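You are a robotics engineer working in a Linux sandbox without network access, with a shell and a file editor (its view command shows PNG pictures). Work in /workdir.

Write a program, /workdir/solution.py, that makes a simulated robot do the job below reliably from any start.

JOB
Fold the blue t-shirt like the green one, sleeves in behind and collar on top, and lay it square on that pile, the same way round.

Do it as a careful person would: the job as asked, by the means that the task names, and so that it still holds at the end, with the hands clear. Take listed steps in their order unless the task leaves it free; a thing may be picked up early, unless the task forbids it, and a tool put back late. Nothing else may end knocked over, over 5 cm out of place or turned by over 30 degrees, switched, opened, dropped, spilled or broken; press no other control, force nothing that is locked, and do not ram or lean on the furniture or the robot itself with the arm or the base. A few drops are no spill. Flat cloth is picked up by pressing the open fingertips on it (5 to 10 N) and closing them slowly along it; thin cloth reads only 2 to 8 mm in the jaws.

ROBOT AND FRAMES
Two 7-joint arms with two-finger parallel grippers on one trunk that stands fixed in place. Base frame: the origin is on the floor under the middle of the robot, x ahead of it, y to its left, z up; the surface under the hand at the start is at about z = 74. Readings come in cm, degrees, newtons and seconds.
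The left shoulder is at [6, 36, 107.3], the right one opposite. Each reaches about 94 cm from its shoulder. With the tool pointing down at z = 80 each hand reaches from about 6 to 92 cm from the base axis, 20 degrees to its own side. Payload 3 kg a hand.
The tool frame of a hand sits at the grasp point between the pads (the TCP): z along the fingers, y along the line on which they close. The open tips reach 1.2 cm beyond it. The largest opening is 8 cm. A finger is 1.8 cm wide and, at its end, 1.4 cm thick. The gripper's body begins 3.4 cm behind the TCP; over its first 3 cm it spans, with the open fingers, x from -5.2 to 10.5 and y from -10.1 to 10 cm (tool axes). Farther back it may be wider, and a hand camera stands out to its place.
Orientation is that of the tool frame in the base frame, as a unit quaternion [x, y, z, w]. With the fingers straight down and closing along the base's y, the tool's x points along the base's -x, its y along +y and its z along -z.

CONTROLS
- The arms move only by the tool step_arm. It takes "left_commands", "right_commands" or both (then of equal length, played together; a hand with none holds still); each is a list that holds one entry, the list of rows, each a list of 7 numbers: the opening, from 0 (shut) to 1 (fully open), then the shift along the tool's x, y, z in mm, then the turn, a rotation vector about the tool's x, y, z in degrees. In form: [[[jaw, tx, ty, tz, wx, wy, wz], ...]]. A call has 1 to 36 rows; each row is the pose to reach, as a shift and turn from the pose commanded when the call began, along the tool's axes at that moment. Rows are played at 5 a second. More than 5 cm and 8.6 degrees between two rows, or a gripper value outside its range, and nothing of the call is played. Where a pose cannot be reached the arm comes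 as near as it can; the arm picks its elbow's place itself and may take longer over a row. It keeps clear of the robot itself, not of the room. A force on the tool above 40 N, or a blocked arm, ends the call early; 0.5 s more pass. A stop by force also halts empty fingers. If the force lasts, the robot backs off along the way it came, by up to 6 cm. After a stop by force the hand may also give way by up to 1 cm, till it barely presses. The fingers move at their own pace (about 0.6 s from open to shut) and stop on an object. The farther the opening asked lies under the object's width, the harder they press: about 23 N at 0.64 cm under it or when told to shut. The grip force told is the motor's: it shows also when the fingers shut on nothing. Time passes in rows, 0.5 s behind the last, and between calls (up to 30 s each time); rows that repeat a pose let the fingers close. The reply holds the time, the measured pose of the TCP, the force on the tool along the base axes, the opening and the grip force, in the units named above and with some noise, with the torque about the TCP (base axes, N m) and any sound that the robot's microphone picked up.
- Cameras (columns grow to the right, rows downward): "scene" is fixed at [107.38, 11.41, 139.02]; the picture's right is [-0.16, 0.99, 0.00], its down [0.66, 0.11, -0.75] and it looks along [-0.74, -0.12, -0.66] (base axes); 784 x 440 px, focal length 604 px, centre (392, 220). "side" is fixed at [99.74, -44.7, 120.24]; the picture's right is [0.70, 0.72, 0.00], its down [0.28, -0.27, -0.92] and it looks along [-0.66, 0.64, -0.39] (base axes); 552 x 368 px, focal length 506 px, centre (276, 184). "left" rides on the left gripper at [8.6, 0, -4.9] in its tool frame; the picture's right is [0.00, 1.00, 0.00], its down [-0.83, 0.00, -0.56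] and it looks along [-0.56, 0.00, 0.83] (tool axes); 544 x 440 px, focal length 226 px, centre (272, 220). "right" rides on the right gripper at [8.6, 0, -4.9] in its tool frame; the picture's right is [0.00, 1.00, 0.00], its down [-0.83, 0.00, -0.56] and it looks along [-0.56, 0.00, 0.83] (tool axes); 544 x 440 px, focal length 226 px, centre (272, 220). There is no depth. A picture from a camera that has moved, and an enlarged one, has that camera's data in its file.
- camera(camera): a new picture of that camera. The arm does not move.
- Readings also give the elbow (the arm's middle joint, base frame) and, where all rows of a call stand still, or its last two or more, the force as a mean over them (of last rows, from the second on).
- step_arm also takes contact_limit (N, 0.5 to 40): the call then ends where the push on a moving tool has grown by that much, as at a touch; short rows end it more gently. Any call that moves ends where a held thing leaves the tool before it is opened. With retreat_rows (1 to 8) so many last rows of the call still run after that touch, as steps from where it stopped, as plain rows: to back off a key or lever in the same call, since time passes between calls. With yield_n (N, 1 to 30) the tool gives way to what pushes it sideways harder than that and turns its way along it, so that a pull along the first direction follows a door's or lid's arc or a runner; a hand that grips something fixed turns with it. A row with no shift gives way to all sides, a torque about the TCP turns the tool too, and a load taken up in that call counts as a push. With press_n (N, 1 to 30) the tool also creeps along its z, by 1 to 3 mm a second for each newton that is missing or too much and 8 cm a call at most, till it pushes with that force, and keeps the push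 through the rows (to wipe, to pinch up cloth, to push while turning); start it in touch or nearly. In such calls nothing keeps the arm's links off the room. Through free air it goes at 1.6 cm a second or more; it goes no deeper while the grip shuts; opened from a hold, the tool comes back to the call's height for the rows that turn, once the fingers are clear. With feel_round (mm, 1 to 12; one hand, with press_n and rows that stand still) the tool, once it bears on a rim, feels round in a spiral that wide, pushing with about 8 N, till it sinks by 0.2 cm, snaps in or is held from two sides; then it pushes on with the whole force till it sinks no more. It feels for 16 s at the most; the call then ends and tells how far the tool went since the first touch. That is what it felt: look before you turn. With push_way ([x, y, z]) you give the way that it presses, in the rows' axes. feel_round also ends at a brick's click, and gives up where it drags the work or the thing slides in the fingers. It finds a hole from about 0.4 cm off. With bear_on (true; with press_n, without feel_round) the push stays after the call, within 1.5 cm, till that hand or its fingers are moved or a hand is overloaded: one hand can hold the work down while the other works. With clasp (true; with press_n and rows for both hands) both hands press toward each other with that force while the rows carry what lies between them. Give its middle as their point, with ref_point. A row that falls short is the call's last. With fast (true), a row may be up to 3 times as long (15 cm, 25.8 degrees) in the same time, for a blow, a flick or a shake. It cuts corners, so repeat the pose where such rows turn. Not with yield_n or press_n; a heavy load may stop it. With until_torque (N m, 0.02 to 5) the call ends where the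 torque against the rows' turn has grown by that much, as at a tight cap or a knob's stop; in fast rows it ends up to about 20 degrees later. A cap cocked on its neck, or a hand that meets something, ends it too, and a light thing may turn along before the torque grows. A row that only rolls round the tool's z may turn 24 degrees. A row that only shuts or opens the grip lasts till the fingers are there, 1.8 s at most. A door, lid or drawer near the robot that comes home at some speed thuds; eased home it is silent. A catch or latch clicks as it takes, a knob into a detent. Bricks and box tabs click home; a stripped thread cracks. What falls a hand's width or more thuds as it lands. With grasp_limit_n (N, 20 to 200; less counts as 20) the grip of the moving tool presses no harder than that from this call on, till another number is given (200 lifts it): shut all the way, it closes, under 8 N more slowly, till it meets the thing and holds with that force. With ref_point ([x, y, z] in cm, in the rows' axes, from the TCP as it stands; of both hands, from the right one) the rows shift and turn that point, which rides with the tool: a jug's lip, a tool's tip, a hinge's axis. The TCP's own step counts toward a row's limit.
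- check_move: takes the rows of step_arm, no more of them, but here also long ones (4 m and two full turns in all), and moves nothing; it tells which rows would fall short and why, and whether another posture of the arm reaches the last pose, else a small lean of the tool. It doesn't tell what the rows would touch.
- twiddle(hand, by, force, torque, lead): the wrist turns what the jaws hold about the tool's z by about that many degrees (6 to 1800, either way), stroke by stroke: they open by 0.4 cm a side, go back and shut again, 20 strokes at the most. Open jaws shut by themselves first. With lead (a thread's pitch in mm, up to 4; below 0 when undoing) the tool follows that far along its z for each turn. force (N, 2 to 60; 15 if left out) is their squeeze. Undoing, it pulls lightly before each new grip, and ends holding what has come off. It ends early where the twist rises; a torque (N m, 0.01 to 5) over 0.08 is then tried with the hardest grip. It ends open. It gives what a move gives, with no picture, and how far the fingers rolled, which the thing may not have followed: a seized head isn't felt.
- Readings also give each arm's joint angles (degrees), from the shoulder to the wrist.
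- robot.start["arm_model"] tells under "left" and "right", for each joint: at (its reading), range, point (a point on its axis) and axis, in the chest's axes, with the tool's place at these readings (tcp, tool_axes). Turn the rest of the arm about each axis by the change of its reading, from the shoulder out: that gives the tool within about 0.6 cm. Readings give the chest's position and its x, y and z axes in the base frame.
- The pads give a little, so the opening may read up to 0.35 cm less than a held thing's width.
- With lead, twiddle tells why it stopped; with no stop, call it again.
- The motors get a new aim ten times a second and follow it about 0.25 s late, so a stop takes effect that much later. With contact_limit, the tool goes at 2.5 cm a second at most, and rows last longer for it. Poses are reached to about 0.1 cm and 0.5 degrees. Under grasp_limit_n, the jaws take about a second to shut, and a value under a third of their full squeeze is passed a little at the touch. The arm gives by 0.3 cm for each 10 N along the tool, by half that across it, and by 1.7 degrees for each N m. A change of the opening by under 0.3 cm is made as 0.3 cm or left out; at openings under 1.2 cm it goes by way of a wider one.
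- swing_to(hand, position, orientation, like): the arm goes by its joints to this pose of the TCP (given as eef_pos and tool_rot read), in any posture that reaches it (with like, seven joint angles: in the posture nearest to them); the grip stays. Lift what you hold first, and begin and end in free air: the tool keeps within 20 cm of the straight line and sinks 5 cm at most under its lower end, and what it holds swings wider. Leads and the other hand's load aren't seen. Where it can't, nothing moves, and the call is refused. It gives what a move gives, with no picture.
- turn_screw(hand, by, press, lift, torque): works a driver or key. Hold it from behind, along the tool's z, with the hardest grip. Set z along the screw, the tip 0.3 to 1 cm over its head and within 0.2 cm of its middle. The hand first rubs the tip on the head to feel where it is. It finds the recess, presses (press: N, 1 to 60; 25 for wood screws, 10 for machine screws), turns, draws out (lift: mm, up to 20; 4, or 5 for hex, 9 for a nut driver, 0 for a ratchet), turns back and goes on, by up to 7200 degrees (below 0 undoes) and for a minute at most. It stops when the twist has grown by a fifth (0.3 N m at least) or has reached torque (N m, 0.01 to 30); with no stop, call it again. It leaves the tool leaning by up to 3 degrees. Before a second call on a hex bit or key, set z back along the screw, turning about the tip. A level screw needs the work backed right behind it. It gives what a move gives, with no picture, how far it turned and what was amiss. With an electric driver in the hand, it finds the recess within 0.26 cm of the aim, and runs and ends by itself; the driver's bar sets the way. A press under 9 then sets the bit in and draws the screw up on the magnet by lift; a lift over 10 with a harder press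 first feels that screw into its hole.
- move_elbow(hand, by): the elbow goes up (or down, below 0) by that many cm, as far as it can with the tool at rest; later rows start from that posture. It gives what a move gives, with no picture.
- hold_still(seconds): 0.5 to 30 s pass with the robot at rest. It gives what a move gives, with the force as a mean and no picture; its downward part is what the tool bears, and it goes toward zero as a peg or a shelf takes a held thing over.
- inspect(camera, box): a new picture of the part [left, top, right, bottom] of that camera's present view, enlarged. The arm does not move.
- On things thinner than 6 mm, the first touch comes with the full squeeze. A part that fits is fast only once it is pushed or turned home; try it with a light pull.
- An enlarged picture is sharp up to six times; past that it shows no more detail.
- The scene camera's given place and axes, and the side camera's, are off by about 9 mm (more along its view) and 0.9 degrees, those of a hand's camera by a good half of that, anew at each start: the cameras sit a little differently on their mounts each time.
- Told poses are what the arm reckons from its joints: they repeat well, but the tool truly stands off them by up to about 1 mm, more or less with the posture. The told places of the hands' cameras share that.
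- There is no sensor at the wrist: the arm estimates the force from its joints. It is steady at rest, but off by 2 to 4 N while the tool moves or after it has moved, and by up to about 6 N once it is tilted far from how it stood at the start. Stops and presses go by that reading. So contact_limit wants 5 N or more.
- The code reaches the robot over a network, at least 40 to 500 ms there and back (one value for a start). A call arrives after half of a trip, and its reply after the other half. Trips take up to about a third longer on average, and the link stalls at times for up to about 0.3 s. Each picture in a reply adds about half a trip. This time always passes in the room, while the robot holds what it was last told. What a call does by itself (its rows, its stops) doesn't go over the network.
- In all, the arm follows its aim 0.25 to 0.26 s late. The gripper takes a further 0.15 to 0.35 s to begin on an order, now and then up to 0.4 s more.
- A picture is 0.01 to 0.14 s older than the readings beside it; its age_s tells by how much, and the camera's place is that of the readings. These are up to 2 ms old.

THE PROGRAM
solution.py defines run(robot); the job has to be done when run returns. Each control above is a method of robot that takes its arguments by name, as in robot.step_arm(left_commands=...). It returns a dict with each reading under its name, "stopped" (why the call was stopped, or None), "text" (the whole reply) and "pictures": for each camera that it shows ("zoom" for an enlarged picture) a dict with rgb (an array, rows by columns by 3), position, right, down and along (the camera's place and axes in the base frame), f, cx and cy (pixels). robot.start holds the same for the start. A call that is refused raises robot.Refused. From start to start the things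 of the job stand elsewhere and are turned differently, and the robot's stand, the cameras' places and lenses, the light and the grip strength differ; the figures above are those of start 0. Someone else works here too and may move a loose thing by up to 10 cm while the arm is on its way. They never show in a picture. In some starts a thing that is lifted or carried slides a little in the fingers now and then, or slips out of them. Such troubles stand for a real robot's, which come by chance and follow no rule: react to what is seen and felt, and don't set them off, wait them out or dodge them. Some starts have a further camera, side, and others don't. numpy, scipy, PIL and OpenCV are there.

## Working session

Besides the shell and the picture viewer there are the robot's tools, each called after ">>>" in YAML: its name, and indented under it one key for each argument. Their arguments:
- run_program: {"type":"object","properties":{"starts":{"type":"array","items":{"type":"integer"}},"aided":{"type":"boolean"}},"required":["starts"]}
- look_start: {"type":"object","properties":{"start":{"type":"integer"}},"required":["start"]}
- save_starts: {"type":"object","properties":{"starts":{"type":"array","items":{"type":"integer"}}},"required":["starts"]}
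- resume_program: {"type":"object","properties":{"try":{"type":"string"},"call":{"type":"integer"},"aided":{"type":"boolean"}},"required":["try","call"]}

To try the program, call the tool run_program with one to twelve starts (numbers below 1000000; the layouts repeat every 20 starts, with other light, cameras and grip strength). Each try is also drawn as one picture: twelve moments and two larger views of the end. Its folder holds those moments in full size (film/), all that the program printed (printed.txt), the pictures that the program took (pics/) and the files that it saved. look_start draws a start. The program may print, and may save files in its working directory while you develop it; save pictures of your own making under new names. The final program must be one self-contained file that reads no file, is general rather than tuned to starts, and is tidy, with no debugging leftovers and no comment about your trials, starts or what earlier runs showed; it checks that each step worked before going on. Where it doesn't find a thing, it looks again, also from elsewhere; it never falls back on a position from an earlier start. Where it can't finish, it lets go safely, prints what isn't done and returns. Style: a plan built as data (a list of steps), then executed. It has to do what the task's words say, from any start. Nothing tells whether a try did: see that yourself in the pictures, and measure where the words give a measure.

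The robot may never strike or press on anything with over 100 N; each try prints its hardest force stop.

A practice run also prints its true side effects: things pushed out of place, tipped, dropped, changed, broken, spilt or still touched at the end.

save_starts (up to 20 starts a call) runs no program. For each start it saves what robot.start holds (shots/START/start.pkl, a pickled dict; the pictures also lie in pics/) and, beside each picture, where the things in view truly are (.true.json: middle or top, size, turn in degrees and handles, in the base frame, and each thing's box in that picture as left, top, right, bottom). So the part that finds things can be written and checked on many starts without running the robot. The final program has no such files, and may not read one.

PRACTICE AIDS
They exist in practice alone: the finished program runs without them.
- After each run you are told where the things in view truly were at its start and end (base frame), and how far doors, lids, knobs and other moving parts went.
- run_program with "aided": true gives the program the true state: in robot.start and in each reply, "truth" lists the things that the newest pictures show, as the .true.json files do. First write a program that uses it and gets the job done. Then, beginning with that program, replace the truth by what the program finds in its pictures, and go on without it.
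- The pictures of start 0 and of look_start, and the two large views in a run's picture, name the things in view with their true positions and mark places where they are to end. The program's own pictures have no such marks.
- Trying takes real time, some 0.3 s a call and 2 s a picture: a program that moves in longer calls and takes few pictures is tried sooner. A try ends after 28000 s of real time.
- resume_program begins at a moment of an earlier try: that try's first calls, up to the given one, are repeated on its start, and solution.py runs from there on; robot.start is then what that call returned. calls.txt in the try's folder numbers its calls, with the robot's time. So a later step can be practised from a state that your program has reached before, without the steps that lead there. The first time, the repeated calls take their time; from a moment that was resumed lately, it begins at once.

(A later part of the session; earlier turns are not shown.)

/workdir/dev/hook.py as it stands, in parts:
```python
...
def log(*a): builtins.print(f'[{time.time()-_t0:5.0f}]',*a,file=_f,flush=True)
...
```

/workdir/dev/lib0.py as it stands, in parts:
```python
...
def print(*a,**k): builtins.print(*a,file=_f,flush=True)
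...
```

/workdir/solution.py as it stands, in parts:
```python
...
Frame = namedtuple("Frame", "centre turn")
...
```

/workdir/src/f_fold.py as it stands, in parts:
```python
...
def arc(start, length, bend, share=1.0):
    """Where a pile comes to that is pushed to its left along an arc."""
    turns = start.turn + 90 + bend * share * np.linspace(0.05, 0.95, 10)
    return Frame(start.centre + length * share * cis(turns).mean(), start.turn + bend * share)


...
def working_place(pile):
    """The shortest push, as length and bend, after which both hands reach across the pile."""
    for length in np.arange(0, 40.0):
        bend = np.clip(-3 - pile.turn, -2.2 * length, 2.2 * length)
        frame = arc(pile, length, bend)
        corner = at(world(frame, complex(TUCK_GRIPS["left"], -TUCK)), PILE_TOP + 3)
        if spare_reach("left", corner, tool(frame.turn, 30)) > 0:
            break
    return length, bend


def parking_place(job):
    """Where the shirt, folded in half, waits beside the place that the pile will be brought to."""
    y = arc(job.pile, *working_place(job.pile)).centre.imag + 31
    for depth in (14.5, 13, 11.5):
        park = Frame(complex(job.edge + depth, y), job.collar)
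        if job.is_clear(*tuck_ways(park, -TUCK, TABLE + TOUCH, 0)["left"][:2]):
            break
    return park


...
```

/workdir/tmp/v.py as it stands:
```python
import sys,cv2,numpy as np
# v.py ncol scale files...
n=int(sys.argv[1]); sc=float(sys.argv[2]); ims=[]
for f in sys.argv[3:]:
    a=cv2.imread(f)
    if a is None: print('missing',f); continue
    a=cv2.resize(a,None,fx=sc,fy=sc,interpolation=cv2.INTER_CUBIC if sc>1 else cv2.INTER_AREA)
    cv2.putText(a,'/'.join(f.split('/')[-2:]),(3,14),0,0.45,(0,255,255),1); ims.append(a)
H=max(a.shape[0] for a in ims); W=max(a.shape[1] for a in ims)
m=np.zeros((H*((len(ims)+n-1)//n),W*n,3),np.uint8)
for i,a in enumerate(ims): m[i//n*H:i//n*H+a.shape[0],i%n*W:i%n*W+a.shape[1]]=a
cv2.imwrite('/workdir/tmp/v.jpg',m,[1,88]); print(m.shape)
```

```bash
cd /workdir; for s in 0 3 5 9; do echo == $s; grep -E "TRY|FAILED|reach|FOLLOW|Trace|Error|MIDDLE|parking" runs/032_start$s/log.txt | cut -c1-400; done; grep -vE "PIC|PLAN" runs/032_start0/log.txt | cut -c1-220 | head -60
```

```text
== 0
[    7] MIDDLE 0.0
[    7] TRY toward
[   23] TRY edge
[   44] TRY half
[   44] SEE parking_place ((65.9+7.1j) -180)
[   59] SEE parking_place ((65.9+7.1j) -180)
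[   67] TRY pile
[   78] FOLLOW True
[   84] FOLLOW False
[   86] FOLLOW False
[   88] FOLLOW False
[   89] FOLLOW True
[  116] TRY half
[  116] SEE parking_place ((65.9+7.1j) 0)
[  133] SEE parking_place ((65.9+7.1j) 0)
[  140] TRY pile
[  150] FOLLOW True
[  157] FOLLOW False
[  158] FOLLOW True
== 3
[    6] MIDDLE 0.0
[    6] TRY toward
[   21] TRY edge
[   39] TRY half
[   39] SEE parking_place ((70.5+9.9j) -180)
[   54] SEE parking_place ((70.5+9.9j) -180)
[   61] TRY pile
[   72] FOLLOW True
[   79] FOLLOW False
[   81] FOLLOW False
[   82] FOLLOW False
[   82] FOLLOW True
[  108] TRY half
[  108] SEE parking_place ((70.5+9.9j) 0)
[  125] SEE parking_place ((70.5+9.9j) 0)
[  132] TRY pile
[  142] FOLLOW False
[  142] FOLLOW True
[  150] FOLLOW False
[  154] FOLLOW False
[  156] FOLLOW False
[  156] FOLLOW True
== 5
[    8] MIDDLE 17.65
[    8] TRY toward
[   23] TRY edge
[   45] TRY half
[   45] SEE parking_place ((65.1+14.1j) -180)
[   61] SEE parking_place ((65.1+14.1j) -180)
[   68] TRY pile
[   79] FOLLOW True
[   83] FOLLOW False
[   84] FOLLOW True
[  109] TRY half
[  109] SEE parking_place ((65.1+14.1j) 0)
[  126] SEE parking_place ((65.1+14.1j) 0)
[  135] TRY pile
[  145] FOLLOW True
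[  152] FOLLOW False
[  153] FOLLOW True
== 9
[    7] MIDDLE -2.8000000000000043
[    7] TRY toward
[   23] TRY edge
[   43] TRY half
[   44] SEE parking_place ((65.5+10.1j) -180)
[   58] SEE parking_place ((65.5+10.1j) -180)
[   66] TRY pile
[   75] FOLLOW True
[   81] FOLLOW False
[   84] FOLLOW False
[   88] FOLLOW False
[   88] FOLLOW True
[  114] TRY half
[  114] SEE parking_place ((65.5+10.1j) 0)
[  129] SEE parking_place ((65.5+10.1j) 0)
[  137] TRY pile
[  146] FOLLOW True
[  152] FOLLOW False
[  154] FOLLOW False
[  157] FOLLOW False
[  158] FOLLOW True
[    1] 2s swing swing<survey<run l:[57.0,24.0,114.0]F[0,0,-1]w8.01q[5,-1,7,107,2,83,12] 
[    2] 3s step_ swing<survey<run l:[56.9,24.0,114.0]F[0,0,-1]w8.01q[5,0,7,107,2,83,12] 
[    4] 5s swing swing<survey<run r:[57.0,-24.0,114.0]F[0,-1,1]w8.01q[10,0,2,107,2,83,12] 
[    5] 6s step_ swing<survey<run r:[57.0,-24.0,114.0]F[0,0,1]w8.01q[10,0,2,107,2,83,12] 
[    7] SEE find_edge 51.4
[    7] SEE find_pile ((67.9-36.9j) -6.5)
[    7] MIDDLE 0.0
[    7] TRY toward
[    9] 10s swing swing<approach<hem r:[59.9,-14.0,94.0]F[-2,2,2]w8.01q[5,15,16,121,1,43,-70] 
[   11] 13s swing swing<approach<hem l:[59.8,14.0,94.0]F[1,0,0]w8.01q[6,15,16,121,1,43,-69] 
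[   13] 14s step_ _pinch<take<hem l:[59.7,14.0,86.0]F[0,1,0]w0.00q[7,24,15,122,-2,33,-68] r:[59.7,-14.0,86.0]F[0,2,1]w0.00q[6,24,15,122,-2,33,-68] 
[   14] 16s step_ take<hem<attempt l:[59.7,14.0,85.0]F[0,0,2]w0.00q[7,25,14,122,-2,32,-68] r:[59.7,-14.0,85.1]F[-2,2,0]w0.00q[7,25,15,122,-3,32,-68] 
[   17] 20s step_ lay_toward_robot<attempt<run l:[86.4,14.0,120.9]F[0,-2,-3]w0.00q[10,32,9,70,-27,38,-59] r:[86.4,-14.0,120.9]F[0,2,-1]w0.00q[10,32,10,69,-28,38,-58] 
[   21] 25s step_ lay_toward_robot<attempt<run l:[44.4,14.1,84.9]F[2,-1,-1]w0.00q[8,8,20,149,-7,24,-55] r:[44.3,-14.0,85.0]F[2,0,2]w0.00q[8,8,20,149,-8,24,-54] 
[   23] 27s step_ release<lay_toward_robot<attempt l:[44.3,14.1,89.9]F[0,0,0]w4.83q[8,0,22,149,0,32,-61] r:[44.2,-13.9,90.0]F[-1,1,1]w4.81q[8,-1,22,149,0,32,-60] 
[   23] TRY edge
[   25] 29s swing swing<approach<hem r:[59.8,-14.0,94.0]F[-3,1,0]w4.81q[3,15,18,121,0,43,-69] 
[   26] 31s swing swing<approach<hem l:[59.8,14.0,93.9]F[1,-2,-1]w4.83q[4,15,18,121,0,43,-69] 
[   28] 33s step_ _pinch<take<hem l:[59.8,13.9,86.1]F[1,-1,-1]w0.00q[5,24,16,122,-4,34,-67] r:[59.8,-14.1,86.0]F[-1,1,0]w0.00q[5,24,16,122,-4,33,-67] 
[   29] 34s step_ take<hem<attempt l:[59.8,13.9,85.1]F[0,0,0]w0.00q[5,25,16,122,-4,32,-67] r:[59.8,-14.0,85.0]F[0,0,1]w0.00q[5,25,16,122,-4,32,-66] 
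[   31] 36s step_ draw_over_edge<attempt<run l:[61.4,14.0,120.0]F[-1,0,-2]w0.00q[6,-9,16,119,-13,43,-60] r:[61.3,-13.9,120.1]F[0,3,0]w0.00q[6,-9,17,119,-14,43,-59] 
[   35] 42s step_ draw_over_edge<attempt<run l:[86.4,14.0,85.0]F[-1,-1,-2]w0.00q[6,64,17,56,-23,47,-64] r:[86.4,-14.0,85.1]F[-2,2,0]w0.00q[6,64,17,56,-24,47,-64] 
[   37] 44s step_ release<draw_over_edge<attempt l:[86.4,13.9,90.1]F[0,0,-1]w4.83q[6,59,18,58,-22,50,-64] r:[86.4,-14.0,90.2]F[-1,2,-1]w4.78q[6,59,18,58,-23,50,-64] 
[   40] 47s swing swing<rest<run l:[44.0,42.0,106.0]F[0,1,0]w4.83q[-9,-28,0,149,0,59,0] 
[   44] 51s swing swing<rest<run r:[44.0,-42.0,106.0]F[0,0,1]w4.78q[-9,-28,0,149,0,60,0] 
[   44] TRY half
[   44] SEE parking_place ((65.9+7.1j) -180)
[   46] 54s swing swing<approach<fold_in_half r:[64.8,-14.5,94.0]F[0,-1,0]w4.78q[-19,27,41,110,-17,48,-63] 
[   49] 56s swing swing<approach<fold_in_half l:[63.4,12.2,94.0]F[0,1,1]w4.83q[-14,25,38,112,-15,47,-56] 
[   50] 58s step_ _pinch<take<fold_in_half l:[63.3,12.2,86.0]F[0,1,0]w0.00q[-10,33,33,113,-21,39,-52] r:[64.6,-14.6,86.0]F[-2,1,0]w0.00q[-15,35,36,111,-23,40,-60] 
[   51] 59s step_ take<fold_in_half<attempt l:[63.3,12.2,85.1]F[-1,0,0]w0.00q[-10,34,32,113,-22,38,-52] r:[64.6,-14.6,85.0]F[-3,2,-2]w0.00q[-14,36,35,111,-24,40,-59] 
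[   54] 63s step_ fold_in_half<attempt<run l:[57.3,20.5,102.0]F[-1,-1,1]w0.00q[-25,1,40,126,6,52,-78] r:[57.4,-6.4,102.0]F[-1,0,2]w0.00q[-16,14,48,115,-7,54,-56] 
[   57] 66s step_ fold_in_half<attempt<run l:[77.3,20.6,85.0]F[1,-1,0]w0.00q[-9,51,27,81,-20,52,-69] r:[77.3,-6.3,85.0]F[0,2,2]w0.00q[2,60,31,65,-25,60,-58] 
[   59] 68s step_ release<fold_in_half<attempt l:[77.3,20.6,90.1]F[0,-1,0]w3.20q[-10,46,29,82,-18,57,-69] r:[77.3,-6.2,89.9]F[0,0,0]w3.20q[2,56,32,65,-24,64,-58] 
[   59] SEE parking_place ((65.9+7.1j) -180)
[   61] 71s swing swing<rest<look l:[44.0,42.1,106.0]F[1,1,-1]w3.20q[-9,-28,0,149,0,59,0] 
[   64] 74s swing swing<look<run r:[60.0,-23.9,112.0]F[-1,2,3]w3.20q[-6,6,19,103,0,82,13] 
[   66] 76s step_ swing<look<run r:[60.0,-23.9,112.0]F[-2,2,2]w8.01q[-6,6,19,103,0,82,13] 
[   67] TRY pile
[   69] 79s swing swing<take_tuck_line<lay_on_pile r:[44.0,-42.0,106.0]F[0,2,1]w8.01q[-9,-28,0,149,0,59,0] 
[   73] 84s swing swing<take_tuck_line<lay_on_pile l:[68.0,26.9,100.0]F[-1,0,0]w3.20q[-25,21,37,106,-15,58,-152] 
[   76] 86s swing swing<take_tuck_line<lay_on_pile r:[49.4,2.9,100.0]F[-2,1,0]w8.01q[26,5,18,129,-36,33,72] 
[   77] 88s step_ take_tuck_line<lay_on_pile<attempt l:[75.1,14.9,88.0]F[-1,1,0]w3.20q[-7,48,32,82,-28,58,-148] 
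[   78] FOLLOW True
[   80] 91s step_ _pinch<take<take_tuck_line l:[75.1,14.8,86.0]F[0,0,1]w0.00q[-6,50,31,82,-29,56,-148] r:[58.6,14.9,86.2]F[-1,0,1]w0.00q[39,41,8,94,-44,33,78] 
[   81] 92s step_ take<take_tuck_line<lay_on_pile l:[75.0,14.9,85.0]F[0,-1,0]w0.00q[-6,51,31,82,-29,55,-148] r:[58.6,15.0,85.1]F[0,-1,-1]w0.00q[39,42,7,94,-44,32,79] 
[   84] FOLLOW False
[   86] FOLLOW False
[   88] FOLLOW False
[   89] FOLLOW True
[   96] 103s step_ lay_on_pile<attempt<run l:[60.0,-28.4,113.1]F[-2,0,-2]w0.00q[73,43,-28,67,-36,44,74] r:[76.7,-29.2,113.3]F[-2,1,0]w0.00q[-13,32,28,67,-14,84,-165] 
[   99] 106s step_ lay_on_pile<attempt<run l:[60.0,-28.4,113.1]F[-2,0,-2]w0.00q[73,43,-28,66,-36,44,74] r:[76.6,-29.3,113.2]F[-2,3,1]w0.00q[-13,32,28,67,-14,83,-165] 
[  104] 112s step_ lay_on_pile<attempt<run l:[59.8,-30.7,84.9]F[-1,-1,-1]w0.00q[65,68,-19,56,-28,36,78] r:[76.6,-31.4,85.0]F[-1,2,1]w0.00q[-15,46,24,88,-21,51,-162] 
[  107] 114s step_ release<lay_on_pile<attempt l:[59.8,-30.7,89.8]F[-2,-1,0]w3.20q[66,62,-19,59,-28,38,76] r:[76.8,-31.3,90.0]F[-2,2,1]w3.20q[-16,42,25,87,-20,56,-163] 
[  109] 117s step_ lay_on_pile<attempt<run l:[48.5,-2.8,99.8]F[-1,-1,-2]w3.20q[64,4,-21,132,-32,29,67] 
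[  112] 120s swing swing<rest<run l:[44.0,42.0,106.0]F[1,-1,0]w3.20q[-8,-28,-1,149,0,60,0] 
[  116] 125s swing swing<rest<run r:[44.0,-42.0,106.0]F[-1,3,-1]w3.20q[-9,-28,0,149,0,60,0] 
[  116] TRY half
[  116] SEE parking_place ((65.9+7.1j) 0)
[  119] 128s swing swing<approach<fold_in_half r:[64.7,-12.3,94.0]F[1,-1,1]w3.20q[-20,30,45,108,-21,50,-59] 
```

```bash
cd /workdir; sed -i 's/bend = np.clip(-3 - pile.turn/bend = np.clip(-10 - pile.turn/; s/centre.imag + 31$/centre.imag + 32/' src/f_fold.py; grep -n "\-10 - pile\|+ 32" src/f_fold.py; cat src/[a-f]_*.py dev/hook.py > solution.py; python - <<'E'
exec(''.join(open(f).read() for f in sorted(__import__('glob').glob('/workdir/src/[a-f]_*.py'))))
for x,y,t in [(67,-37,-6),(70,-35,24),(70,-35,3),(73,-36,8),(69,-30,-10),(66,-17,-2),(69,-48,-16),(73,-31,4),(69,-35,-24),(70,-44,10),(66,-23,-3),(69,-45,21)]:
    p=Frame(complex(x,y),t); w=working_place(p); e=arc(p,*w); print((x,y,t),w,np.round(e.centre,1),round(e.turn))
E
```

```text
26:        bend = np.clip(-10 - pile.turn, -2.2 * length, 2.2 * length)
36:    y = arc(job.pile, *working_place(job.pile)).centre.imag + 32
(67, -37, -6) (np.float64(10.0), np.float64(-4.0)) (68.4-27.1j) -10
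(70, -35, 24) (np.float64(12.0), np.float64(-26.400000000000002)) (67.8-23.3j) -2
(70, -35, 3) (np.float64(10.0), np.float64(-13.0)) (70.6-25j) -10
(73, -36, 8) (np.float64(13.0), np.float64(-18.0)) (73.2-23.1j) -10
(69, -30, -10) (np.float64(4.0), np.float64(0.0)) (69.7-26.1j) -10
(66, -17, -2) (np.float64(0.0), np.float64(-0.0)) (66-17j) -2
(69, -48, -16) (np.float64(27.0), np.float64(6.0)) (75.1-21.7j) -10
(73, -31, 4) (np.float64(8.0), np.float64(-14.0)) (73.4-23j) -10
(69, -35, -24) (np.float64(12.0), np.float64(14.0)) (72.5-23.6j) -10
(70, -44, 10) (np.float64(19.0), np.float64(-20.0)) (70-25.1j) -10
(66, -23, -3) (np.float64(0.0), np.float64(-0.0)) (66-23j) -3
(69, -45, 21) (np.float64(18.0), np.float64(-31.0)) (67.3-27.3j) -10
```

>>> run_program:
  starts: [20,21,22,23,24,25,26,29,30,32,36,39]

```text
start 20: the program ran to its end; ended at 1068 s after 368 calls; force stops 0; side effects: wh tee is still touched; picture: runs/033_start20/film.png
truly, at the start (base frame, cm): blue t-shirt middle [68.2, 2.8, 76.6], its own corners (two of the hem, then the upper outer ends) [[70.1, 2.5, 74.1], [65.6, 7.5, 74.1], [62.8, 10.6, 74.5], [76.1, -3.1, 74.1]], the middle of its top edge [65.9, 14.1, 74.1], 24% lying open; folded green t-shirt middle [67.4, -36.9, 77.1], turned -96.0 degrees; folded grey t-shirt middle [68.4, -37.2, 75.0], turned -99.0 degrees; tub middle [85.0, 45.5, 76.5], turned -90.0 degrees
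truly, at the end (base frame, cm): blue t-shirt middle [70.3, -0.4, 75.1], its own corners (two of the hem, then the upper outer ends) [[83.2, -15.4, 78.2], [84.2, 14.5, 77.4], [60.4, 23.8, 75.1], [59.4, -23.8, 74.9]], the middle of its top edge [51.0, -0.2, 74.2], 83% lying open; wooden peg middle [90.0, -27.5, 74.8], turned -10.0 degrees; folded grey t-shirt middle [68.4, -37.2, 75.0], turned -99.0 degrees; folded green t-shirt middle [67.4, -36.9, 77.1], turned -96.0 degrees; tub middle [85.0, 45.5, 76.5], turned -90.0 degrees

start 21: the program ran to its end; ended at 1022 s after 394 calls; force stops 0; side effects: wh tee is still touched; picture: runs/033_start21/film.png
truly, at the start (base frame, cm): blue t-shirt middle [68.4, 0.3, 76.6], its own corners (two of the hem, then the upper outer ends) [[70.2, -0.2, 74.1], [66.5, 5.3, 74.1], [64.1, 8.8, 74.5], [75.5, -6.6, 74.1]], the middle of its top edge [67.6, 11.8, 74.1], 24% lying open; folded green t-shirt middle [69.9, -35.4, 77.1], turned -66.0 degrees; folded grey t-shirt middle [70.6, -34.7, 75.0], turned -68.0 degrees
truly, at the end (base frame, cm): blue t-shirt middle [70.4, 4.1, 75.5], its own corners (two of the hem, then the upper outer ends) [[64.1, -1.0, 74.2], [78.7, -15.3, 75.7], [50.4, -7.7, 74.8], [83.2, 20.6, 78.9]], the middle of its top edge [61.2, 13.5, 75.4], 59% lying open; wooden peg middle [90.0, -27.5, 74.8], turned -10.0 degrees; folded grey t-shirt middle [70.0, -34.8, 75.0], turned -68.0 degrees; folded green t-shirt middle [69.2, -35.1, 77.1], turned -67.0 degrees; tub middle [85.0, 45.5, 76.5], turned -90.0 degrees

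start 22: the program ran to its end; ended at 978 s after 368 calls; force stops 1, the hardest at 40 N; side effects: none; picture: runs/033_start22/film.png
truly, at the start (base frame, cm): blue t-shirt middle [71.2, 4.5, 76.6], its own corners (two of the hem, then the upper outer ends) [[72.9, 3.8, 74.1], [69.9, 9.7, 74.1], [68.0, 13.5, 74.5], [77.3, -3.2, 74.1]], the middle of its top edge [71.9, 16.0, 74.1], 24% lying open; folded green t-shirt middle [69.6, -34.8, 77.1], turned -87.0 degrees; folded grey t-shirt middle [70.7, -34.3, 75.0], turned -90.0 degrees
truly, at the end (base frame, cm): blue t-shirt middle [68.6, -35.4, 79.6], its own corners (two of the hem, then the upper outer ends) [[78.2, -34.9, 78.3], [76.4, -38.1, 78.3], [70.9, -30.9, 79.8], [68.2, -36.0, 78.2]], the middle of its top edge [78.9, -35.9, 79.4], 27% lying open; folded green t-shirt middle [69.9, -34.6, 77.1], turned -93.0 degrees; folded grey t-shirt middle [70.8, -34.7, 75.0], turned -94.0 degrees

start 23: the program ran to its end; ended at 1060 s after 403 calls; force stops 0; side effects: wh tee is still touched; picture: runs/033_start23/film.png
truly, at the start (base frame, cm): blue t-shirt middle [69.4, 1.4, 76.6], its own corners (two of the hem, then the upper outer ends) [[71.2, 0.8, 74.1], [67.5, 6.4, 74.1], [65.1, 9.8, 74.5], [76.4, -5.6, 74.1]], the middle of its top edge [68.7, 12.8, 74.1], 24% lying open; folded green t-shirt middle [73.4, -36.4, 77.1], turned -82.0 degrees; folded grey t-shirt middle [74.6, -35.4, 75.0], turned -85.0 degrees; tub middle [90.0, 35.5, 76.5], turned -90.0 degrees
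truly, at the end (base frame, cm): blue t-shirt middle [79.0, 0.6, 74.7], its own corners (two of the hem, then the upper outer ends) [[61.8, 16.2, 74.9], [61.9, -14.5, 74.2], [84.3, -20.0, 74.7], [91.9, 16.4, 75.3]], the middle of its top edge [81.3, 1.6, 74.6], 67% lying open; folded grey t-shirt middle [74.6, -35.4, 75.0], turned -85.0 degrees; folded green t-shirt middle [73.4, -36.4, 77.1], turned -82.0 degrees; tub middle [90.0, 35.5, 76.5], turned -90.0 degrees; wooden peg middle [95.0, -37.5, 74.8], turned -10.0 degrees

start 24: the program ran to its end; ended at 1058 s after 407 calls; force stops 0; side effects: wh tee is still touched; picture: runs/033_start24/film.png
truly, at the start (base frame, cm): blue t-shirt middle [66.7, 17.2, 76.6], its own corners (two of the hem, then the upper outer ends) [[68.5, 16.8, 74.1], [64.3, 22.0, 74.1], [61.6, 25.2, 74.5], [74.3, 10.9, 74.1]], the middle of its top edge [64.9, 28.6, 74.1], 24% lying open; folded green t-shirt middle [69.4, -30.1, 77.1], turned -100.0 degrees; folded grey t-shirt middle [70.4, -30.3, 75.0], turned -103.0 degrees
truly, at the end (base frame, cm): blue t-shirt middle [65.9, 16.6, 75.5], its own corners (two of the hem, then the upper outer ends) [[65.1, 35.5, 77.0], [55.6, 17.9, 74.9], [72.9, 5.0, 74.1], [66.8, 8.3, 77.3]], the middle of its top edge [61.0, 4.1, 74.2], 38% lying open; tub middle [85.0, 50.5, 76.5], turned -90.0 degrees

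start 25: the program ran to its end; ended at 252 s after 110 calls; force stops 0; side effects: wh tee on the floor; picture: runs/033_start25/film.png
truly, at the start (base frame, cm): blue t-shirt middle [68.2, 16.9, 76.6], its own corners (two of the hem, then the upper outer ends) [[70.1, 16.7, 74.1], [65.3, 21.4, 74.1], [62.3, 24.4, 74.5], [76.5, 11.5, 74.1]], the middle of its top edge [65.2, 28.0, 74.1], 24% lying open; folded green t-shirt middle [66.4, -16.7, 77.1], turned -92.0 degrees; folded grey t-shirt middle [67.4, -16.6, 75.0], turned -94.0 degrees; wooden peg middle [90.0, -22.5, 74.8], turned -10.0 degrees; tub middle [85.0, 50.5, 76.5], turned -90.0 degrees
truly, at the end (base frame, cm): blue t-shirt middle [45.4, 5.7, 2.1], its own corners (two of the hem, then the upper outer ends) [[49.6, 19.7, 0.2], [45.5, -8.1, 0.1], [39.3, -13.5, 1.1], [48.6, 27.5, 1.3]], the middle of its top edge [37.5, 6.5, 0.2], 33% lying open; folded green t-shirt middle [66.4, -16.7, 77.1], turned -92.0 degrees
Not done: lay it out by its hem with the print up (the blue shirt is not to be seen).

start 26: the program ran to its end; ended at 1004 s after 406 calls; force stops 1, the hardest at 40 N; side effects: wh tee is still touched; picture: runs/033_start26/film.png
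truly, at the start (base frame, cm): blue t-shirt middle [66.9, -5.7, 76.6], its own corners (two of the hem, then the upper outer ends) [[68.4, -6.8, 74.1], [66.9, -0.3, 74.1], [65.9, 3.8, 74.5], [71.0, -14.6, 74.1]], the middle of its top edge [70.3, 5.3, 74.1], 24% lying open; folded green t-shirt middle [69.8, -34.1, 77.1], turned -83.0 degrees; folded grey t-shirt middle [71.0, -33.2, 75.0], turned -86.0 degrees; tub middle [85.0, 40.5, 76.5], turned -90.0 degrees
truly, at the end (base frame, cm): blue t-shirt middle [65.2, 16.2, 76.1], its own corners (two of the hem, then the upper outer ends) [[72.0, 15.6, 76.6], [66.8, 36.7, 79.3], [60.7, 19.7, 74.8], [70.7, -4.5, 76.0]], the middle of its top edge [62.5, 8.3, 74.2], 40% lying open; tub middle [85.0, 40.5, 76.5], turned -90.0 degrees; folded grey t-shirt middle [71.0, -33.2, 75.0], turned -86.0 degrees; folded green t-shirt middle [69.8, -34.1, 77.1], turned -83.0 degrees; wooden peg middle [90.0, -32.5, 74.8], turned -10.0 degrees

start 29: the program ran to its end; ended at 1226 s after 497 calls; force stops 0; side effects: wh tee is still touched; picture: runs/033_start29/film.png
truly, at the start (base frame, cm): blue t-shirt middle [71.2, -7.7, 76.6], its own corners (two of the hem, then the upper outer ends) [[72.6, -9.0, 74.1], [71.7, -2.4, 74.1], [71.1, 1.8, 74.5], [74.5, -17.1, 74.1]], the middle of its top edge [75.7, 2.9, 74.1], 24% lying open; folded green t-shirt middle [68.8, -48.3, 77.1], turned -106.0 degrees; folded grey t-shirt middle [69.8, -48.2, 75.0], turned -109.0 degrees; tub middle [85.0, 30.5, 76.5], turned -90.0 degrees
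truly, at the end (base frame, cm): blue t-shirt middle [66.6, -20.2, 110.4], its own corners (two of the hem, then the upper outer ends) [[61.6, -16.6, 118.3], [62.1, -16.0, 99.3], [62.3, -21.1, 89.5], [66.2, -15.5, 109.2]], the middle of its top edge [71.5, -19.9, 99.8], 10% lying open; folded green t-shirt middle [68.8, -48.3, 77.1], turned -106.0 degrees; folded grey t-shirt middle [69.8, -48.2, 75.0], turned -109.0 degrees

start 30: the program ran to its end; ended at 1033 s after 412 calls; force stops 0; side effects: wh tee is still touched; picture: runs/033_start30/film.png
truly, at the start (base frame, cm): blue t-shirt middle [76.2, -3.7, 76.6], its own corners (two of the hem, then the upper outer ends) [[77.7, -4.8, 74.1], [76.0, 1.6, 74.1], [74.8, 5.7, 74.5], [80.5, -12.6, 74.1]], the middle of its top edge [79.2, 7.4, 74.1], 24% lying open; folded green t-shirt middle [73.4, -30.9, 77.1], turned -86.0 degrees; folded grey t-shirt middle [74.6, -30.3, 75.0], turned -89.0 degrees
truly, at the end (base frame, cm): blue t-shirt middle [80.6, 1.4, 74.7], its own corners (two of the hem, then the upper outer ends) [[65.7, 12.0, 75.3], [91.0, 23.0, 76.0], [64.5, 6.0, 74.1], [82.7, -20.4, 74.3]], the middle of its top edge [78.9, -15.3, 74.8], 53% lying open; folded grey t-shirt middle [74.7, -30.3, 75.0], turned -93.0 degrees; folded green t-shirt middle [73.8, -30.3, 77.1], turned -92.0 degrees; wooden peg middle [95.0, -32.5, 74.8], turned -10.0 degrees; tub middle [90.0, 40.5, 76.5], turned -90.0 degrees

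start 32: the program ran to its end; ended at 1063 s after 410 calls; force stops 0; side effects: wh pile was pushed out of place; picture: runs/033_start32/film.png
truly, at the start (base frame, cm): blue t-shirt middle [67.7, 12.1, 76.6], its own corners (two of the hem, then the upper outer ends) [[69.2, 11.1, 74.1], [67.2, 17.4, 74.1], [65.8, 21.4, 74.5], [72.5, 3.5, 74.1]], the middle of its top edge [70.1, 23.3, 74.1], 24% lying open; folded green t-shirt middle [69.0, -34.9, 77.1], turned -114.0 degrees; folded grey t-shirt middle [69.9, -34.4, 75.0], turned -117.0 degrees; tub middle [85.0, 45.5, 76.5], turned -90.0 degrees
truly, at the end (base frame, cm): blue t-shirt middle [71.1, -24.7, 79.5], its own corners (two of the hem, then the upper outer ends) [[81.0, -24.0, 78.3], [81.8, -28.4, 78.8], [74.7, -20.2, 79.4], [70.3, -25.9, 78.2]], the middle of its top edge [81.2, -25.4, 79.3], 27% lying open; folded green t-shirt middle [72.0, -24.2, 77.1], turned -97.0 degrees; folded grey t-shirt middle [73.0, -24.7, 75.0], turned -99.0 degrees; wooden peg middle [90.0, -27.5, 74.8], turned -10.0 degrees

start 36: the program ran to its end; ended at 598 s after 264 calls; force stops 0; side effects: none; picture: runs/033_start36/film.png
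truly, at the start (base frame, cm): blue t-shirt middle [67.0, -19.3, 76.6], its own corners (two of the hem, then the upper outer ends) [[68.9, -19.2, 74.1], [63.6, -15.2, 74.1], [60.2, -12.7, 74.5], [75.9, -23.6, 74.1]], the middle of its top edge [62.6, -8.7, 74.1], 24% lying open; folded green t-shirt middle [69.9, -43.5, 77.1], turned -80.0 degrees; folded grey t-shirt middle [71.0, -42.3, 75.0], turned -83.0 degrees
truly, at the end (base frame, cm): blue t-shirt middle [74.8, -6.6, 74.8], its own corners (two of the hem, then the upper outer ends) [[85.2, -21.3, 76.2], [82.2, -0.1, 74.5], [64.0, 3.0, 74.5], [61.1, -18.4, 75.4]], the middle of its top edge [56.4, -4.6, 74.6], 65% lying open; folded green t-shirt middle [69.9, -43.5, 77.1], turned -80.0 degrees; folded grey t-shirt middle [71.0, -42.3, 75.0], turned -83.0 degrees
Not done: draw the shirt out by two opposite corners (the left hand finds no place to pinch).

start 39: the program ran to its end; ended at 485 s after 188 calls; force stops 0; side effects: none; picture: runs/033_start39/film.png
truly, at the start (base frame, cm): blue t-shirt middle [69.6, -7.1, 76.6], its own corners (two of the hem, then the upper outer ends) [[71.2, -8.2, 74.1], [69.3, -1.8, 74.1], [68.0, 2.3, 74.5], [74.2, -15.8, 74.1]], the middle of its top edge [72.4, 4.1, 74.1], 24% lying open; folded green t-shirt middle [68.9, -44.9, 77.1], turned -69.0 degrees
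truly, at the end (base frame, cm): blue t-shirt middle [69.0, -45.2, 79.4], its own corners (two of the hem, then the upper outer ends) [[77.0, -42.3, 78.3], [78.5, -46.0, 79.1], [69.3, -39.0, 79.1], [73.8, -47.1, 78.2]], the middle of its top edge [80.2, -44.1, 78.9], 27% lying open; folded green t-shirt middle [69.1, -44.5, 77.1], turned -75.0 degrees; folded grey t-shirt middle [70.0, -43.7, 75.0], turned -76.0 degrees
```

```bash
cd /workdir; cat > tmp/sum.py <<'E'
import re,sys,glob
for d in sorted(glob.glob(f'/workdir/runs/{sys.argv[1]}_start*'),key=lambda d:int(d.split('start')[-1])):
    out=[];pic=''
    for l in open(d+'/log.txt'):
        t=l[1:6].strip()
        if ' PLAN ' in l: pic=l.split('PLAN')[1].split()[0]
        if 'step_ take<' in l:
            name=re.search(r'take<(\w+)',l).group(1)
            out.append({'take_tip':'t','lay_by_shoulders':'S','lay_by_hem':'M','fold_in_half':'H','take_tuck_line':'P'}.get(name,name)+'/'.join(h+w[1:] for h,w in re.findall(r'([lr]):\[[^ ]*?w([\d.]+)',l)))
        if 'LINE' in l: out.append('>%.0f'%float(l.split()[-1]))
        if 'FAILED' in l: out.append('FAIL('+' '.join(l.split('FAILED')[1].split()[1:])[:70]+')')
        if 'release<lay_toward' in l: out.append('TOWARD')
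        if 'SEE' in l:
            n=l.split('SEE')[1].split()[0]
            if n=='fit_lay': out.append(f'[fit{pic} {l.split()[-1][:-1]}]')
            elif n in('find_hem','find_body','find_half'): out.append(f'[{n[5:]}{pic}{"-" if "None" in l else "+"}]')
            elif n=='fold_faults': out.append(f'[neat{pic} {l.split("fold_faults")[1].strip()}]')
            elif n=='fall_back': out.append(f'->{l.split()[-1]} @{t}'+('\n   ' if l.split()[-1]=='1' else ''))
        if 'Traceback' in l or 'END' in l: out.append(l.strip()[:25])
    print(d.split('/')[-1],' '.join(out))
E
python tmp/sum.py 033
```

```text
033_start20 >14 tl.64 >40 tl.45 >37 tl.39 >43 tr.28 [fit7 0.75] FAIL(an upper corner is covered) [fit8 0.74] ->2 @1364 FAIL(an upper corner is covered) ->1 @1387
    >26 tl.62 >31 tl.42 >39 tl.39 >38 tl.53 >35 tl.36 >40 tr.28 [fit17 1.38] FAIL(the shirt does not lie flat enough to tell its corners) ->1 @2718
    >22 tl.42 >38 tl.00 tl.36 >40 tl.00 tl.39 >40 tl.31 >46 tr.39 [fit25 0.6] Sl.31/r.39 [hem26+] Ml.39/r.42 [body27+] Hl.39/r.36 [half28-] FAIL(the shirt is not folded in half neatly) [body29-] FAIL(the shirt does not lie flat with its print up) ->1 @4194
    >20 tl.50 >42 tl.39 >41 tl.70 tl.48 >42 tr.22 [fit38 0.83] Sl.42/r.36 [hem39-] FAIL(the shirt's lower half does not lie flat) [fit40 1.54] FAIL(the shirt does not lie flat enough to tell its corners) ->1 @5078
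    >25 tl.34 >40 tl.39 >43 tr.50 [fit46 0.76] Sl.53/r.56 [hem47+] Ml.34/r.39 [ 6025] Traceback (most r [ 6025] END
033_start21 >14 tl.34 >41 tl.39 >36 tl.66 tl.43 >33 tl.48 >38 tl.36 >40 tl.39 >39 tl.39 FAIL(the shirt stays tangled) ->1 @2088
    >22 tl.52 >38 tl.49 >34 tl.29 >45 tr.42 [fit19 0.69] Sl.32/r.27 [hem20+] Ml.39/r.41 [body21+] Hl.43/r.41 [half22-] FAIL(the shirt is not folded in half neatly) [body23-] FAIL(the shirt does not lie flat with its print up) ->1 @3393
    >22 tl.52 >40 tl.41 >37 tl.38 >42 tr.42 [fit30 1.05] Sl.41/r.36 [hem31+] Ml.39/r.38 TOWARD [body32+] Hl.38/r.36 [half33+] [half35+] Pl.36/r.56 Pl.78 [neat37 ['its front is off the middle']] FAIL(the shirt does not lie neatly on the pile: its front is off the middle) [half38-] FAIL(the shirt is not folded in half neatly) clear_piler.78 ->1 @4967
    >12 tl.78 >25 tl.46 >42 tl.38 >39 tl.36 >39 tl.41 >40 tl.41 >43 tr.29 [ 6003] Traceback (most r [ 6003] END
033_start22 >14 tl.36 >40 tl.39 >45 tr.42 [fit6 0.71] Sl.39/r.27 [hem7+] Ml.41/r.39 [body8+] Hl.41/r.42 [half9-] FAIL(the shirt is not folded in half neatly) [body10-] FAIL(the shirt does not lie flat with its print up) ->1 @1767
    >22 tl.36 >38 tl.34 >44 tr.39 [fit16 0.58] Sl.41/r.46 [hem17+] Ml.32/r.34 [body18-] FAIL(the shirt does not lie flat with its print up) [hem19+] ->3 @2762 Ml.34/r.43 TOWARD [body20-] FAIL(the shirt does not lie flat with its print up) ->1 @2950
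    >21 tl.45 >42 tl.48 >35 tl.46 >40 tl.27 >44 tr.62 [fit28 1.15] Sl.45/r.17 [hem29-] FAIL(the shirt's lower half does not lie flat) [fit30 1.16] ->2 @4034 FAIL(an upper corner is covered) ->1 @4049
    >23 tl.49 >40 tl.45 >40 tl.22 >45 tr.41 [fit37 0.56] Sl.41/r.45 [hem38+] Ml.39/r.39 TOWARD [body39+] Hl.36/r.41 [half40+] [half42+] Pl.48/r.69 Pl.74 [neat44 []] [ 5445] END
033_start23 >14 tl.40 >40 tl.20 >43 tr.34 [fit6 0.58] Sl.41/r.40 [hem7+] Ml.38/r.38 [body8+] Hl.43/r.38 [half9-] FAIL(the shirt is not folded in half neatly) [body10-] FAIL(the shirt does not lie flat with its print up) ->1 @1779
    >21 tl.59 >37 tl.50 >38 tl.38 >37 tl.50 >34 tl.59 tl.50 >38 tl.61 tl.54 >27 tl.43 FAIL(the shirt stays tangled) ->1 @3336
    >20 tl.43 >40 tl.40 >38 tl.41 >43 tr.41 [fit31 0.55] Sl.38/r.38 [hem32+] Ml.34/r.40 [body33-] FAIL(the shirt does not lie flat with its print up) [hem34+] ->3 @4397 Ml.41/r.41 TOWARD [body35-] FAIL(the shirt does not lie flat with its print up) ->1 @4604
    >22 tl.41 >46 tr.43 [fit40 0.49] Sl.61/r.38 [hem41-] FAIL(the shirt's lower half does not lie flat) [fit42 0.97] ->2 @5063 FAIL(an upper corner is covered) ->1 @5078
    >24 tl.20 >33 tl.83 tl.41 >36 tl.40 >44 tr.34 [fit51 0.59] Sl.47/r.36 [hem52+] [ 6009] Traceback (most r [ 6009] END
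033_start24 >14 tl.39 >40 tl.30 >45 tr.41 [fit6 0.77] Sl.39/r.30 [hem7+] Ml.39/r.41 [body8+] Hl.41/r.44 [half9-] FAIL(the shirt is not folded in half neatly) [body10-] FAIL(the shirt does not lie flat with its print up) ->1 @1746
    >22 tl.76 >39 tl.46 >39 tl.48 >35 tl.41 >46 tr.44 [fit18 0.38] Sl.39/r.39 [hem19+] Ml.41/r.41 [body20+] Hl.41/r.44 [half21-] FAIL(the shirt is not folded in half neatly) [body22-] FAIL(the shirt does not lie flat with its print up) ->1 @3331
    >22 tl.48 >41 tl.46 >43 tr.32 [fit28 1.15] FAIL(an upper corner is covered) [fit29 1.17] ->2 @3873 FAIL(an upper corner is covered) ->1 @3892
    >25 tl.23 >35 tl.30 >38 tl.44 >38 tl.69 tl.76 tl.39 >37 tl.64 tl.62 tl.69 >35 tl.44 >43 tr.39 [fit43 0.6] Sl.39/r.41 [hem44+] Ml.46/r.44 [body45+] Hl.39/r.39 [half46-] FAIL(the shirt is not folded in half neatly) [body47-] FAIL(the shirt does not lie flat with its print up) ->1 @5670
    >20 tl.71 >41 tl.35 >41 [ 6007] Traceback (most r [ 6007] END
033_start25 >14 tl.69 >37 tl.32 >44 tr.36 [fit6 0.62] Sl.42/r.41 [hem7+] Ml.41/r.36 [body8-] FAIL(the shirt does not lie flat with its print up) [hem9+] ->3 @1616 Ml.36/r.34 TOWARD FAIL(the blue shirt is not to be seen) FAIL(the blue shirt is not to be seen) [ 1942] END
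033_start26 >14 tl.64 >40 tl.42 >47 tr.42 [fit6 0.41] Sl.37/r.40 [hem7+] Ml.42/r.40 [body8+] Hl.44/r.37 [half9-] FAIL(the shirt is not folded in half neatly) [body10-] FAIL(the shirt does not lie flat with its print up) ->1 @1829
    >22 tl.42 >44 tr.42 [fit15 1.31] FAIL(the shirt does not lie flat enough to tell its corners) ->1 @2203
    >26 tl.64 >45 tr.42 [fit20 1.51] FAIL(the shirt does not lie flat enough to tell its corners) ->1 @2654
    >26 tl.77 >41 tl.22 >45 tr.40 [fit26 1.59] FAIL(the shirt does not lie flat enough to tell its corners) ->1 @3307
    >26 tl.42 >40 tl.33 >45 tr.42 [fit32 1.01] Sl.33/r.40 [hem33+] Ml.37/r.42 [body34-] FAIL(the shirt does not lie flat with its print up) [hem35+] ->3 @4083 Ml.48/r.44 [body36+] Hl.37/r.37 [half37-] FAIL(the shirt is not folded in half neatly) [body38-] FAIL(the shirt does not lie flat with its print up) ->1 @4351
    >21 tl.48 >42 tl.40 >40 tl.40 >40 tl.75 tl.44 >39 tl.64 tl.44 FAIL(the arm was stopped: stopped in row 2 (left hand): the force on the to) ->1 @5392
    >24 tl.42 >36 tl.68 tl.48 >43 tr.31 [ 6012] Traceback (most r [ 6012] END
033_start29 >14 tl.48 >31 tl.17 >45 tr.51 [fit6 0.21] Sl.34/r.44 [hem7+] Ml.41/r.34 [body8+] Hl.37/r.34 [half9-] FAIL(the shirt is not folded in half neatly) [body10-] FAIL(the shirt does not lie flat with its print up) ->1 @1718
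    >21 tl.48 >40 tl.00 tl.31 >42 tr.27 [fit16 1.2] FAIL(an upper corner is covered) [fit17 1.19] ->2 @2376 FAIL(an upper corner is covered) ->1 @2395
    >25 tl.48 >39 tl.31 >39 tl.27 >41 tl.41 >38 tl.41 >37 tl.37 >40 tr.44 [fit27 0.63] FAIL(an upper corner is covered) [fit28 0.64] ->2 @3618 FAIL(an upper corner is covered) ->1 @3637
    >24 tl.00 tl.37 >46 tr.37 [fit33 0.35] Sl.37/r.37 [hem34+] Ml.48/r.37 [body35+] Hl.27/r.37 [half36-] FAIL(the shirt is not folded in half neatly) [body37-] FAIL(the shirt does not lie flat with its print up) ->1 @4445
    >19 tl.41 >41 tl.24 >46 tr.41 [fit43 0.75] Sl.37/r.51 [hem44+] Ml.37/r.37 [body45-] FAIL(the shirt does not lie flat with its print up) [hem46+] ->3 @5226 Ml.34/r.48 TOWARD [body47-] FAIL(the shirt does not lie flat with its print up) ->1 @5459
    >22 tl.00 tl.00 tl.00 FAIL(the fingers did not catch the cloth) ->1 @5558
    >23 tl.00 tl.00 tl.00 FAIL(the fingers did not catch the cloth) ->1 @5643
    >23 tl.00 tl.00 tl.00 FAIL(the fingers did not catch the cloth) ->1 @5740
    >22 tl.00 tl.00 tl.00 FAIL(the fingers did not catch the cloth) ->1 @5858
    >22 tl.00 tl.00 tl.34 [ 6003] Traceback (most r [ 6003] END
033_start30 >14 tl.43 >24 tl.38 >42 tl.45 >43 tr.85 [fit7 0.86] Sl.40/r.40 [hem8+] Ml.40/r.39 TOWARD [body9+] Hl.33/r.38 [half10+] [half12+] Pl.49/r.70 FAIL(a hand fell short of its pose) FAIL(a hand fell short of its pose) [half14-] FAIL(the shirt is not folded in half neatly) ->1 @2327
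    >12 tl.63 >21 tl.51 >43 tr.39 [fit20 1.68] FAIL(the shirt does not lie flat enough to tell its corners) ->1 @2923
    >25 tl.70 >41 tl.46 >41 tl.46 >34 tl.39 >40 tl.87 tl.43 >43 tr.36 [fit30 0.68] Sl.34/r.38 [hem31+] Ml.40/r.38 TOWARD [body32+] Hl.39/r.39 [half33+] [half35+] Pl.40/r.58 FAIL(a hand fell short of its pose) FAIL(a hand fell short of its pose) [half37-] FAIL(the shirt is not folded in half neatly) ->1 @4667
    >10 tl.48 >33 tl.34 >40 tl.34 >44 tr.61 [fit44 0.99] Sl.63/r.39 [hem45-] FAIL(the shirt's lower half does not lie flat) [fit46 1.07] ->2 @5504 FAIL(an upper corner is covered) ->1 @5521
    >24 tl.85 >37 tl.32 >44 tr.70 [fit52 0.93] [ 6014] Traceback (most r [ 6014] END
033_start32 >14 tl.48 >37 tl.32 >39 tl.36 >40 tl.36 >46 tr.24 [fit8 0.6] Sl.44/r.40 [hem9+] Ml.42/r.38 [body10+] Hl.36/r.38 [half11-] FAIL(the shirt is not folded in half neatly) [body12-] FAIL(the shirt does not lie flat with its print up) ->1 @2213
    >22 tl.38 >40 tl.42 >44 tr.48 [fit18 0.67] Sl.64/r.60 [hem19-] FAIL(the shirt's lower half does not lie flat) [fit20 1.08] ->2 @2959 FAIL(an upper corner is covered) ->1 @2980
    >25 tl.62 >36 tl.42 >37 tl.64 tl.66 tl.40 >21 tl.80 tl.36 >36 tl.84 tl.48 >33 tl.68 tl.46 >36 tl.40 FAIL(the shirt stays tangled) ->1 @4675
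    >22 tl.42 >38 tl.60 tl.36 >46 tr.40 [fit48 0.33] Sl.40/r.40 [hem49+] Ml.40/r.40 [body50+] Hl.36/r.40 [half51+] [half53+] Pl.76/r.74 [ 6012] Traceback (most r [ 6012] END
033_start36 >14 tl.27 >37 tl.46 >35 tl.55 >35 tl.43 >35 tl.34 >42 tr.78 [fit9 1.18] Sl.29/r.41 [hem10-] FAIL(the shirt's lower half does not lie flat) [fit11 0.83] ->2 @2226 FAIL(an upper corner is covered) ->1 @2245
    >23 tl.39 >45 tr.48 [fit16 0.41] Sl.24/r.43 [hem17+] Ml.34/r.43 [body18-] FAIL(the shirt does not lie flat with its print up) [hem19+] ->3 @3047 Ml.42/r.62 [body20-] FAIL(the shirt does not lie flat with its print up) ->1 @3278
    >23 FAIL(the left hand finds no place to pinch) ->1 @3299
    >23 FAIL(the left hand finds no place to pinch) ->1 @3318
    >23 FAIL(the left hand finds no place to pinch) ->1 @3334
    >23 FAIL(the left hand finds no place to pinch) ->1 @3354
    >23 FAIL(the left hand finds no place to pinch) ->1 @3371
    >23 FAIL(the left hand finds no place to pinch) ->1 @3390
    >23 FAIL(the left hand finds no place to pinch) ->1 @3406
    >23 FAIL(the left hand finds no place to pinch) ->1 @3425
    >23 FAIL(the left hand finds no place to pinch) [ 3433] END
033_start39 >14 tl.65 >40 tl.38 >46 tr.49 [fit6 0.89] Sl.42/r.30 [hem7+] Ml.42/r.38 [body8-] FAIL(the shirt does not lie flat with its print up) [hem9+] ->3 @1589 Ml.30/r.38 TOWARD [body10-] FAIL(the shirt does not lie flat with its print up) ->1 @1892
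    >24 tl.00 tl.27 >45 tr.38 [fit15 0.57] Sl.38/r.38 [hem16+] Ml.42/r.42 TOWARD [body17+] Hl.42/r.30 [half18+] [half20+] Pl.61/r.65 [neat22 []] [ 3185] END
```

```bash
cd /workdir/runs; f(){ for n in ${@:2}; do printf "033_start$1/see%03d.png " $n; done; }; python ../tmp/v.py 5 0.95 $(f 22 7 8 9) $(f 23 8 9) $(f 24 8 9) $(f 26 8 9) $(f 29 8 9) $(f 32 10 11 50 51) $(f 20 27 28) $(f 21 21 22 31) ; cp ../tmp/v.jpg ../tmp/v1.jpg; python ../tmp/v.py 5 0.95 $(f 22 17 18 20 38 39 40 44) $(f 25 7 8) $(f 21 32 33 37) $(f 39 7 8 10 16 17 18 22) $(f 30 9 10 32 33) $(f 23 33 35)
```

```text
(988, 1900, 3)
(1235, 1900, 3)
```

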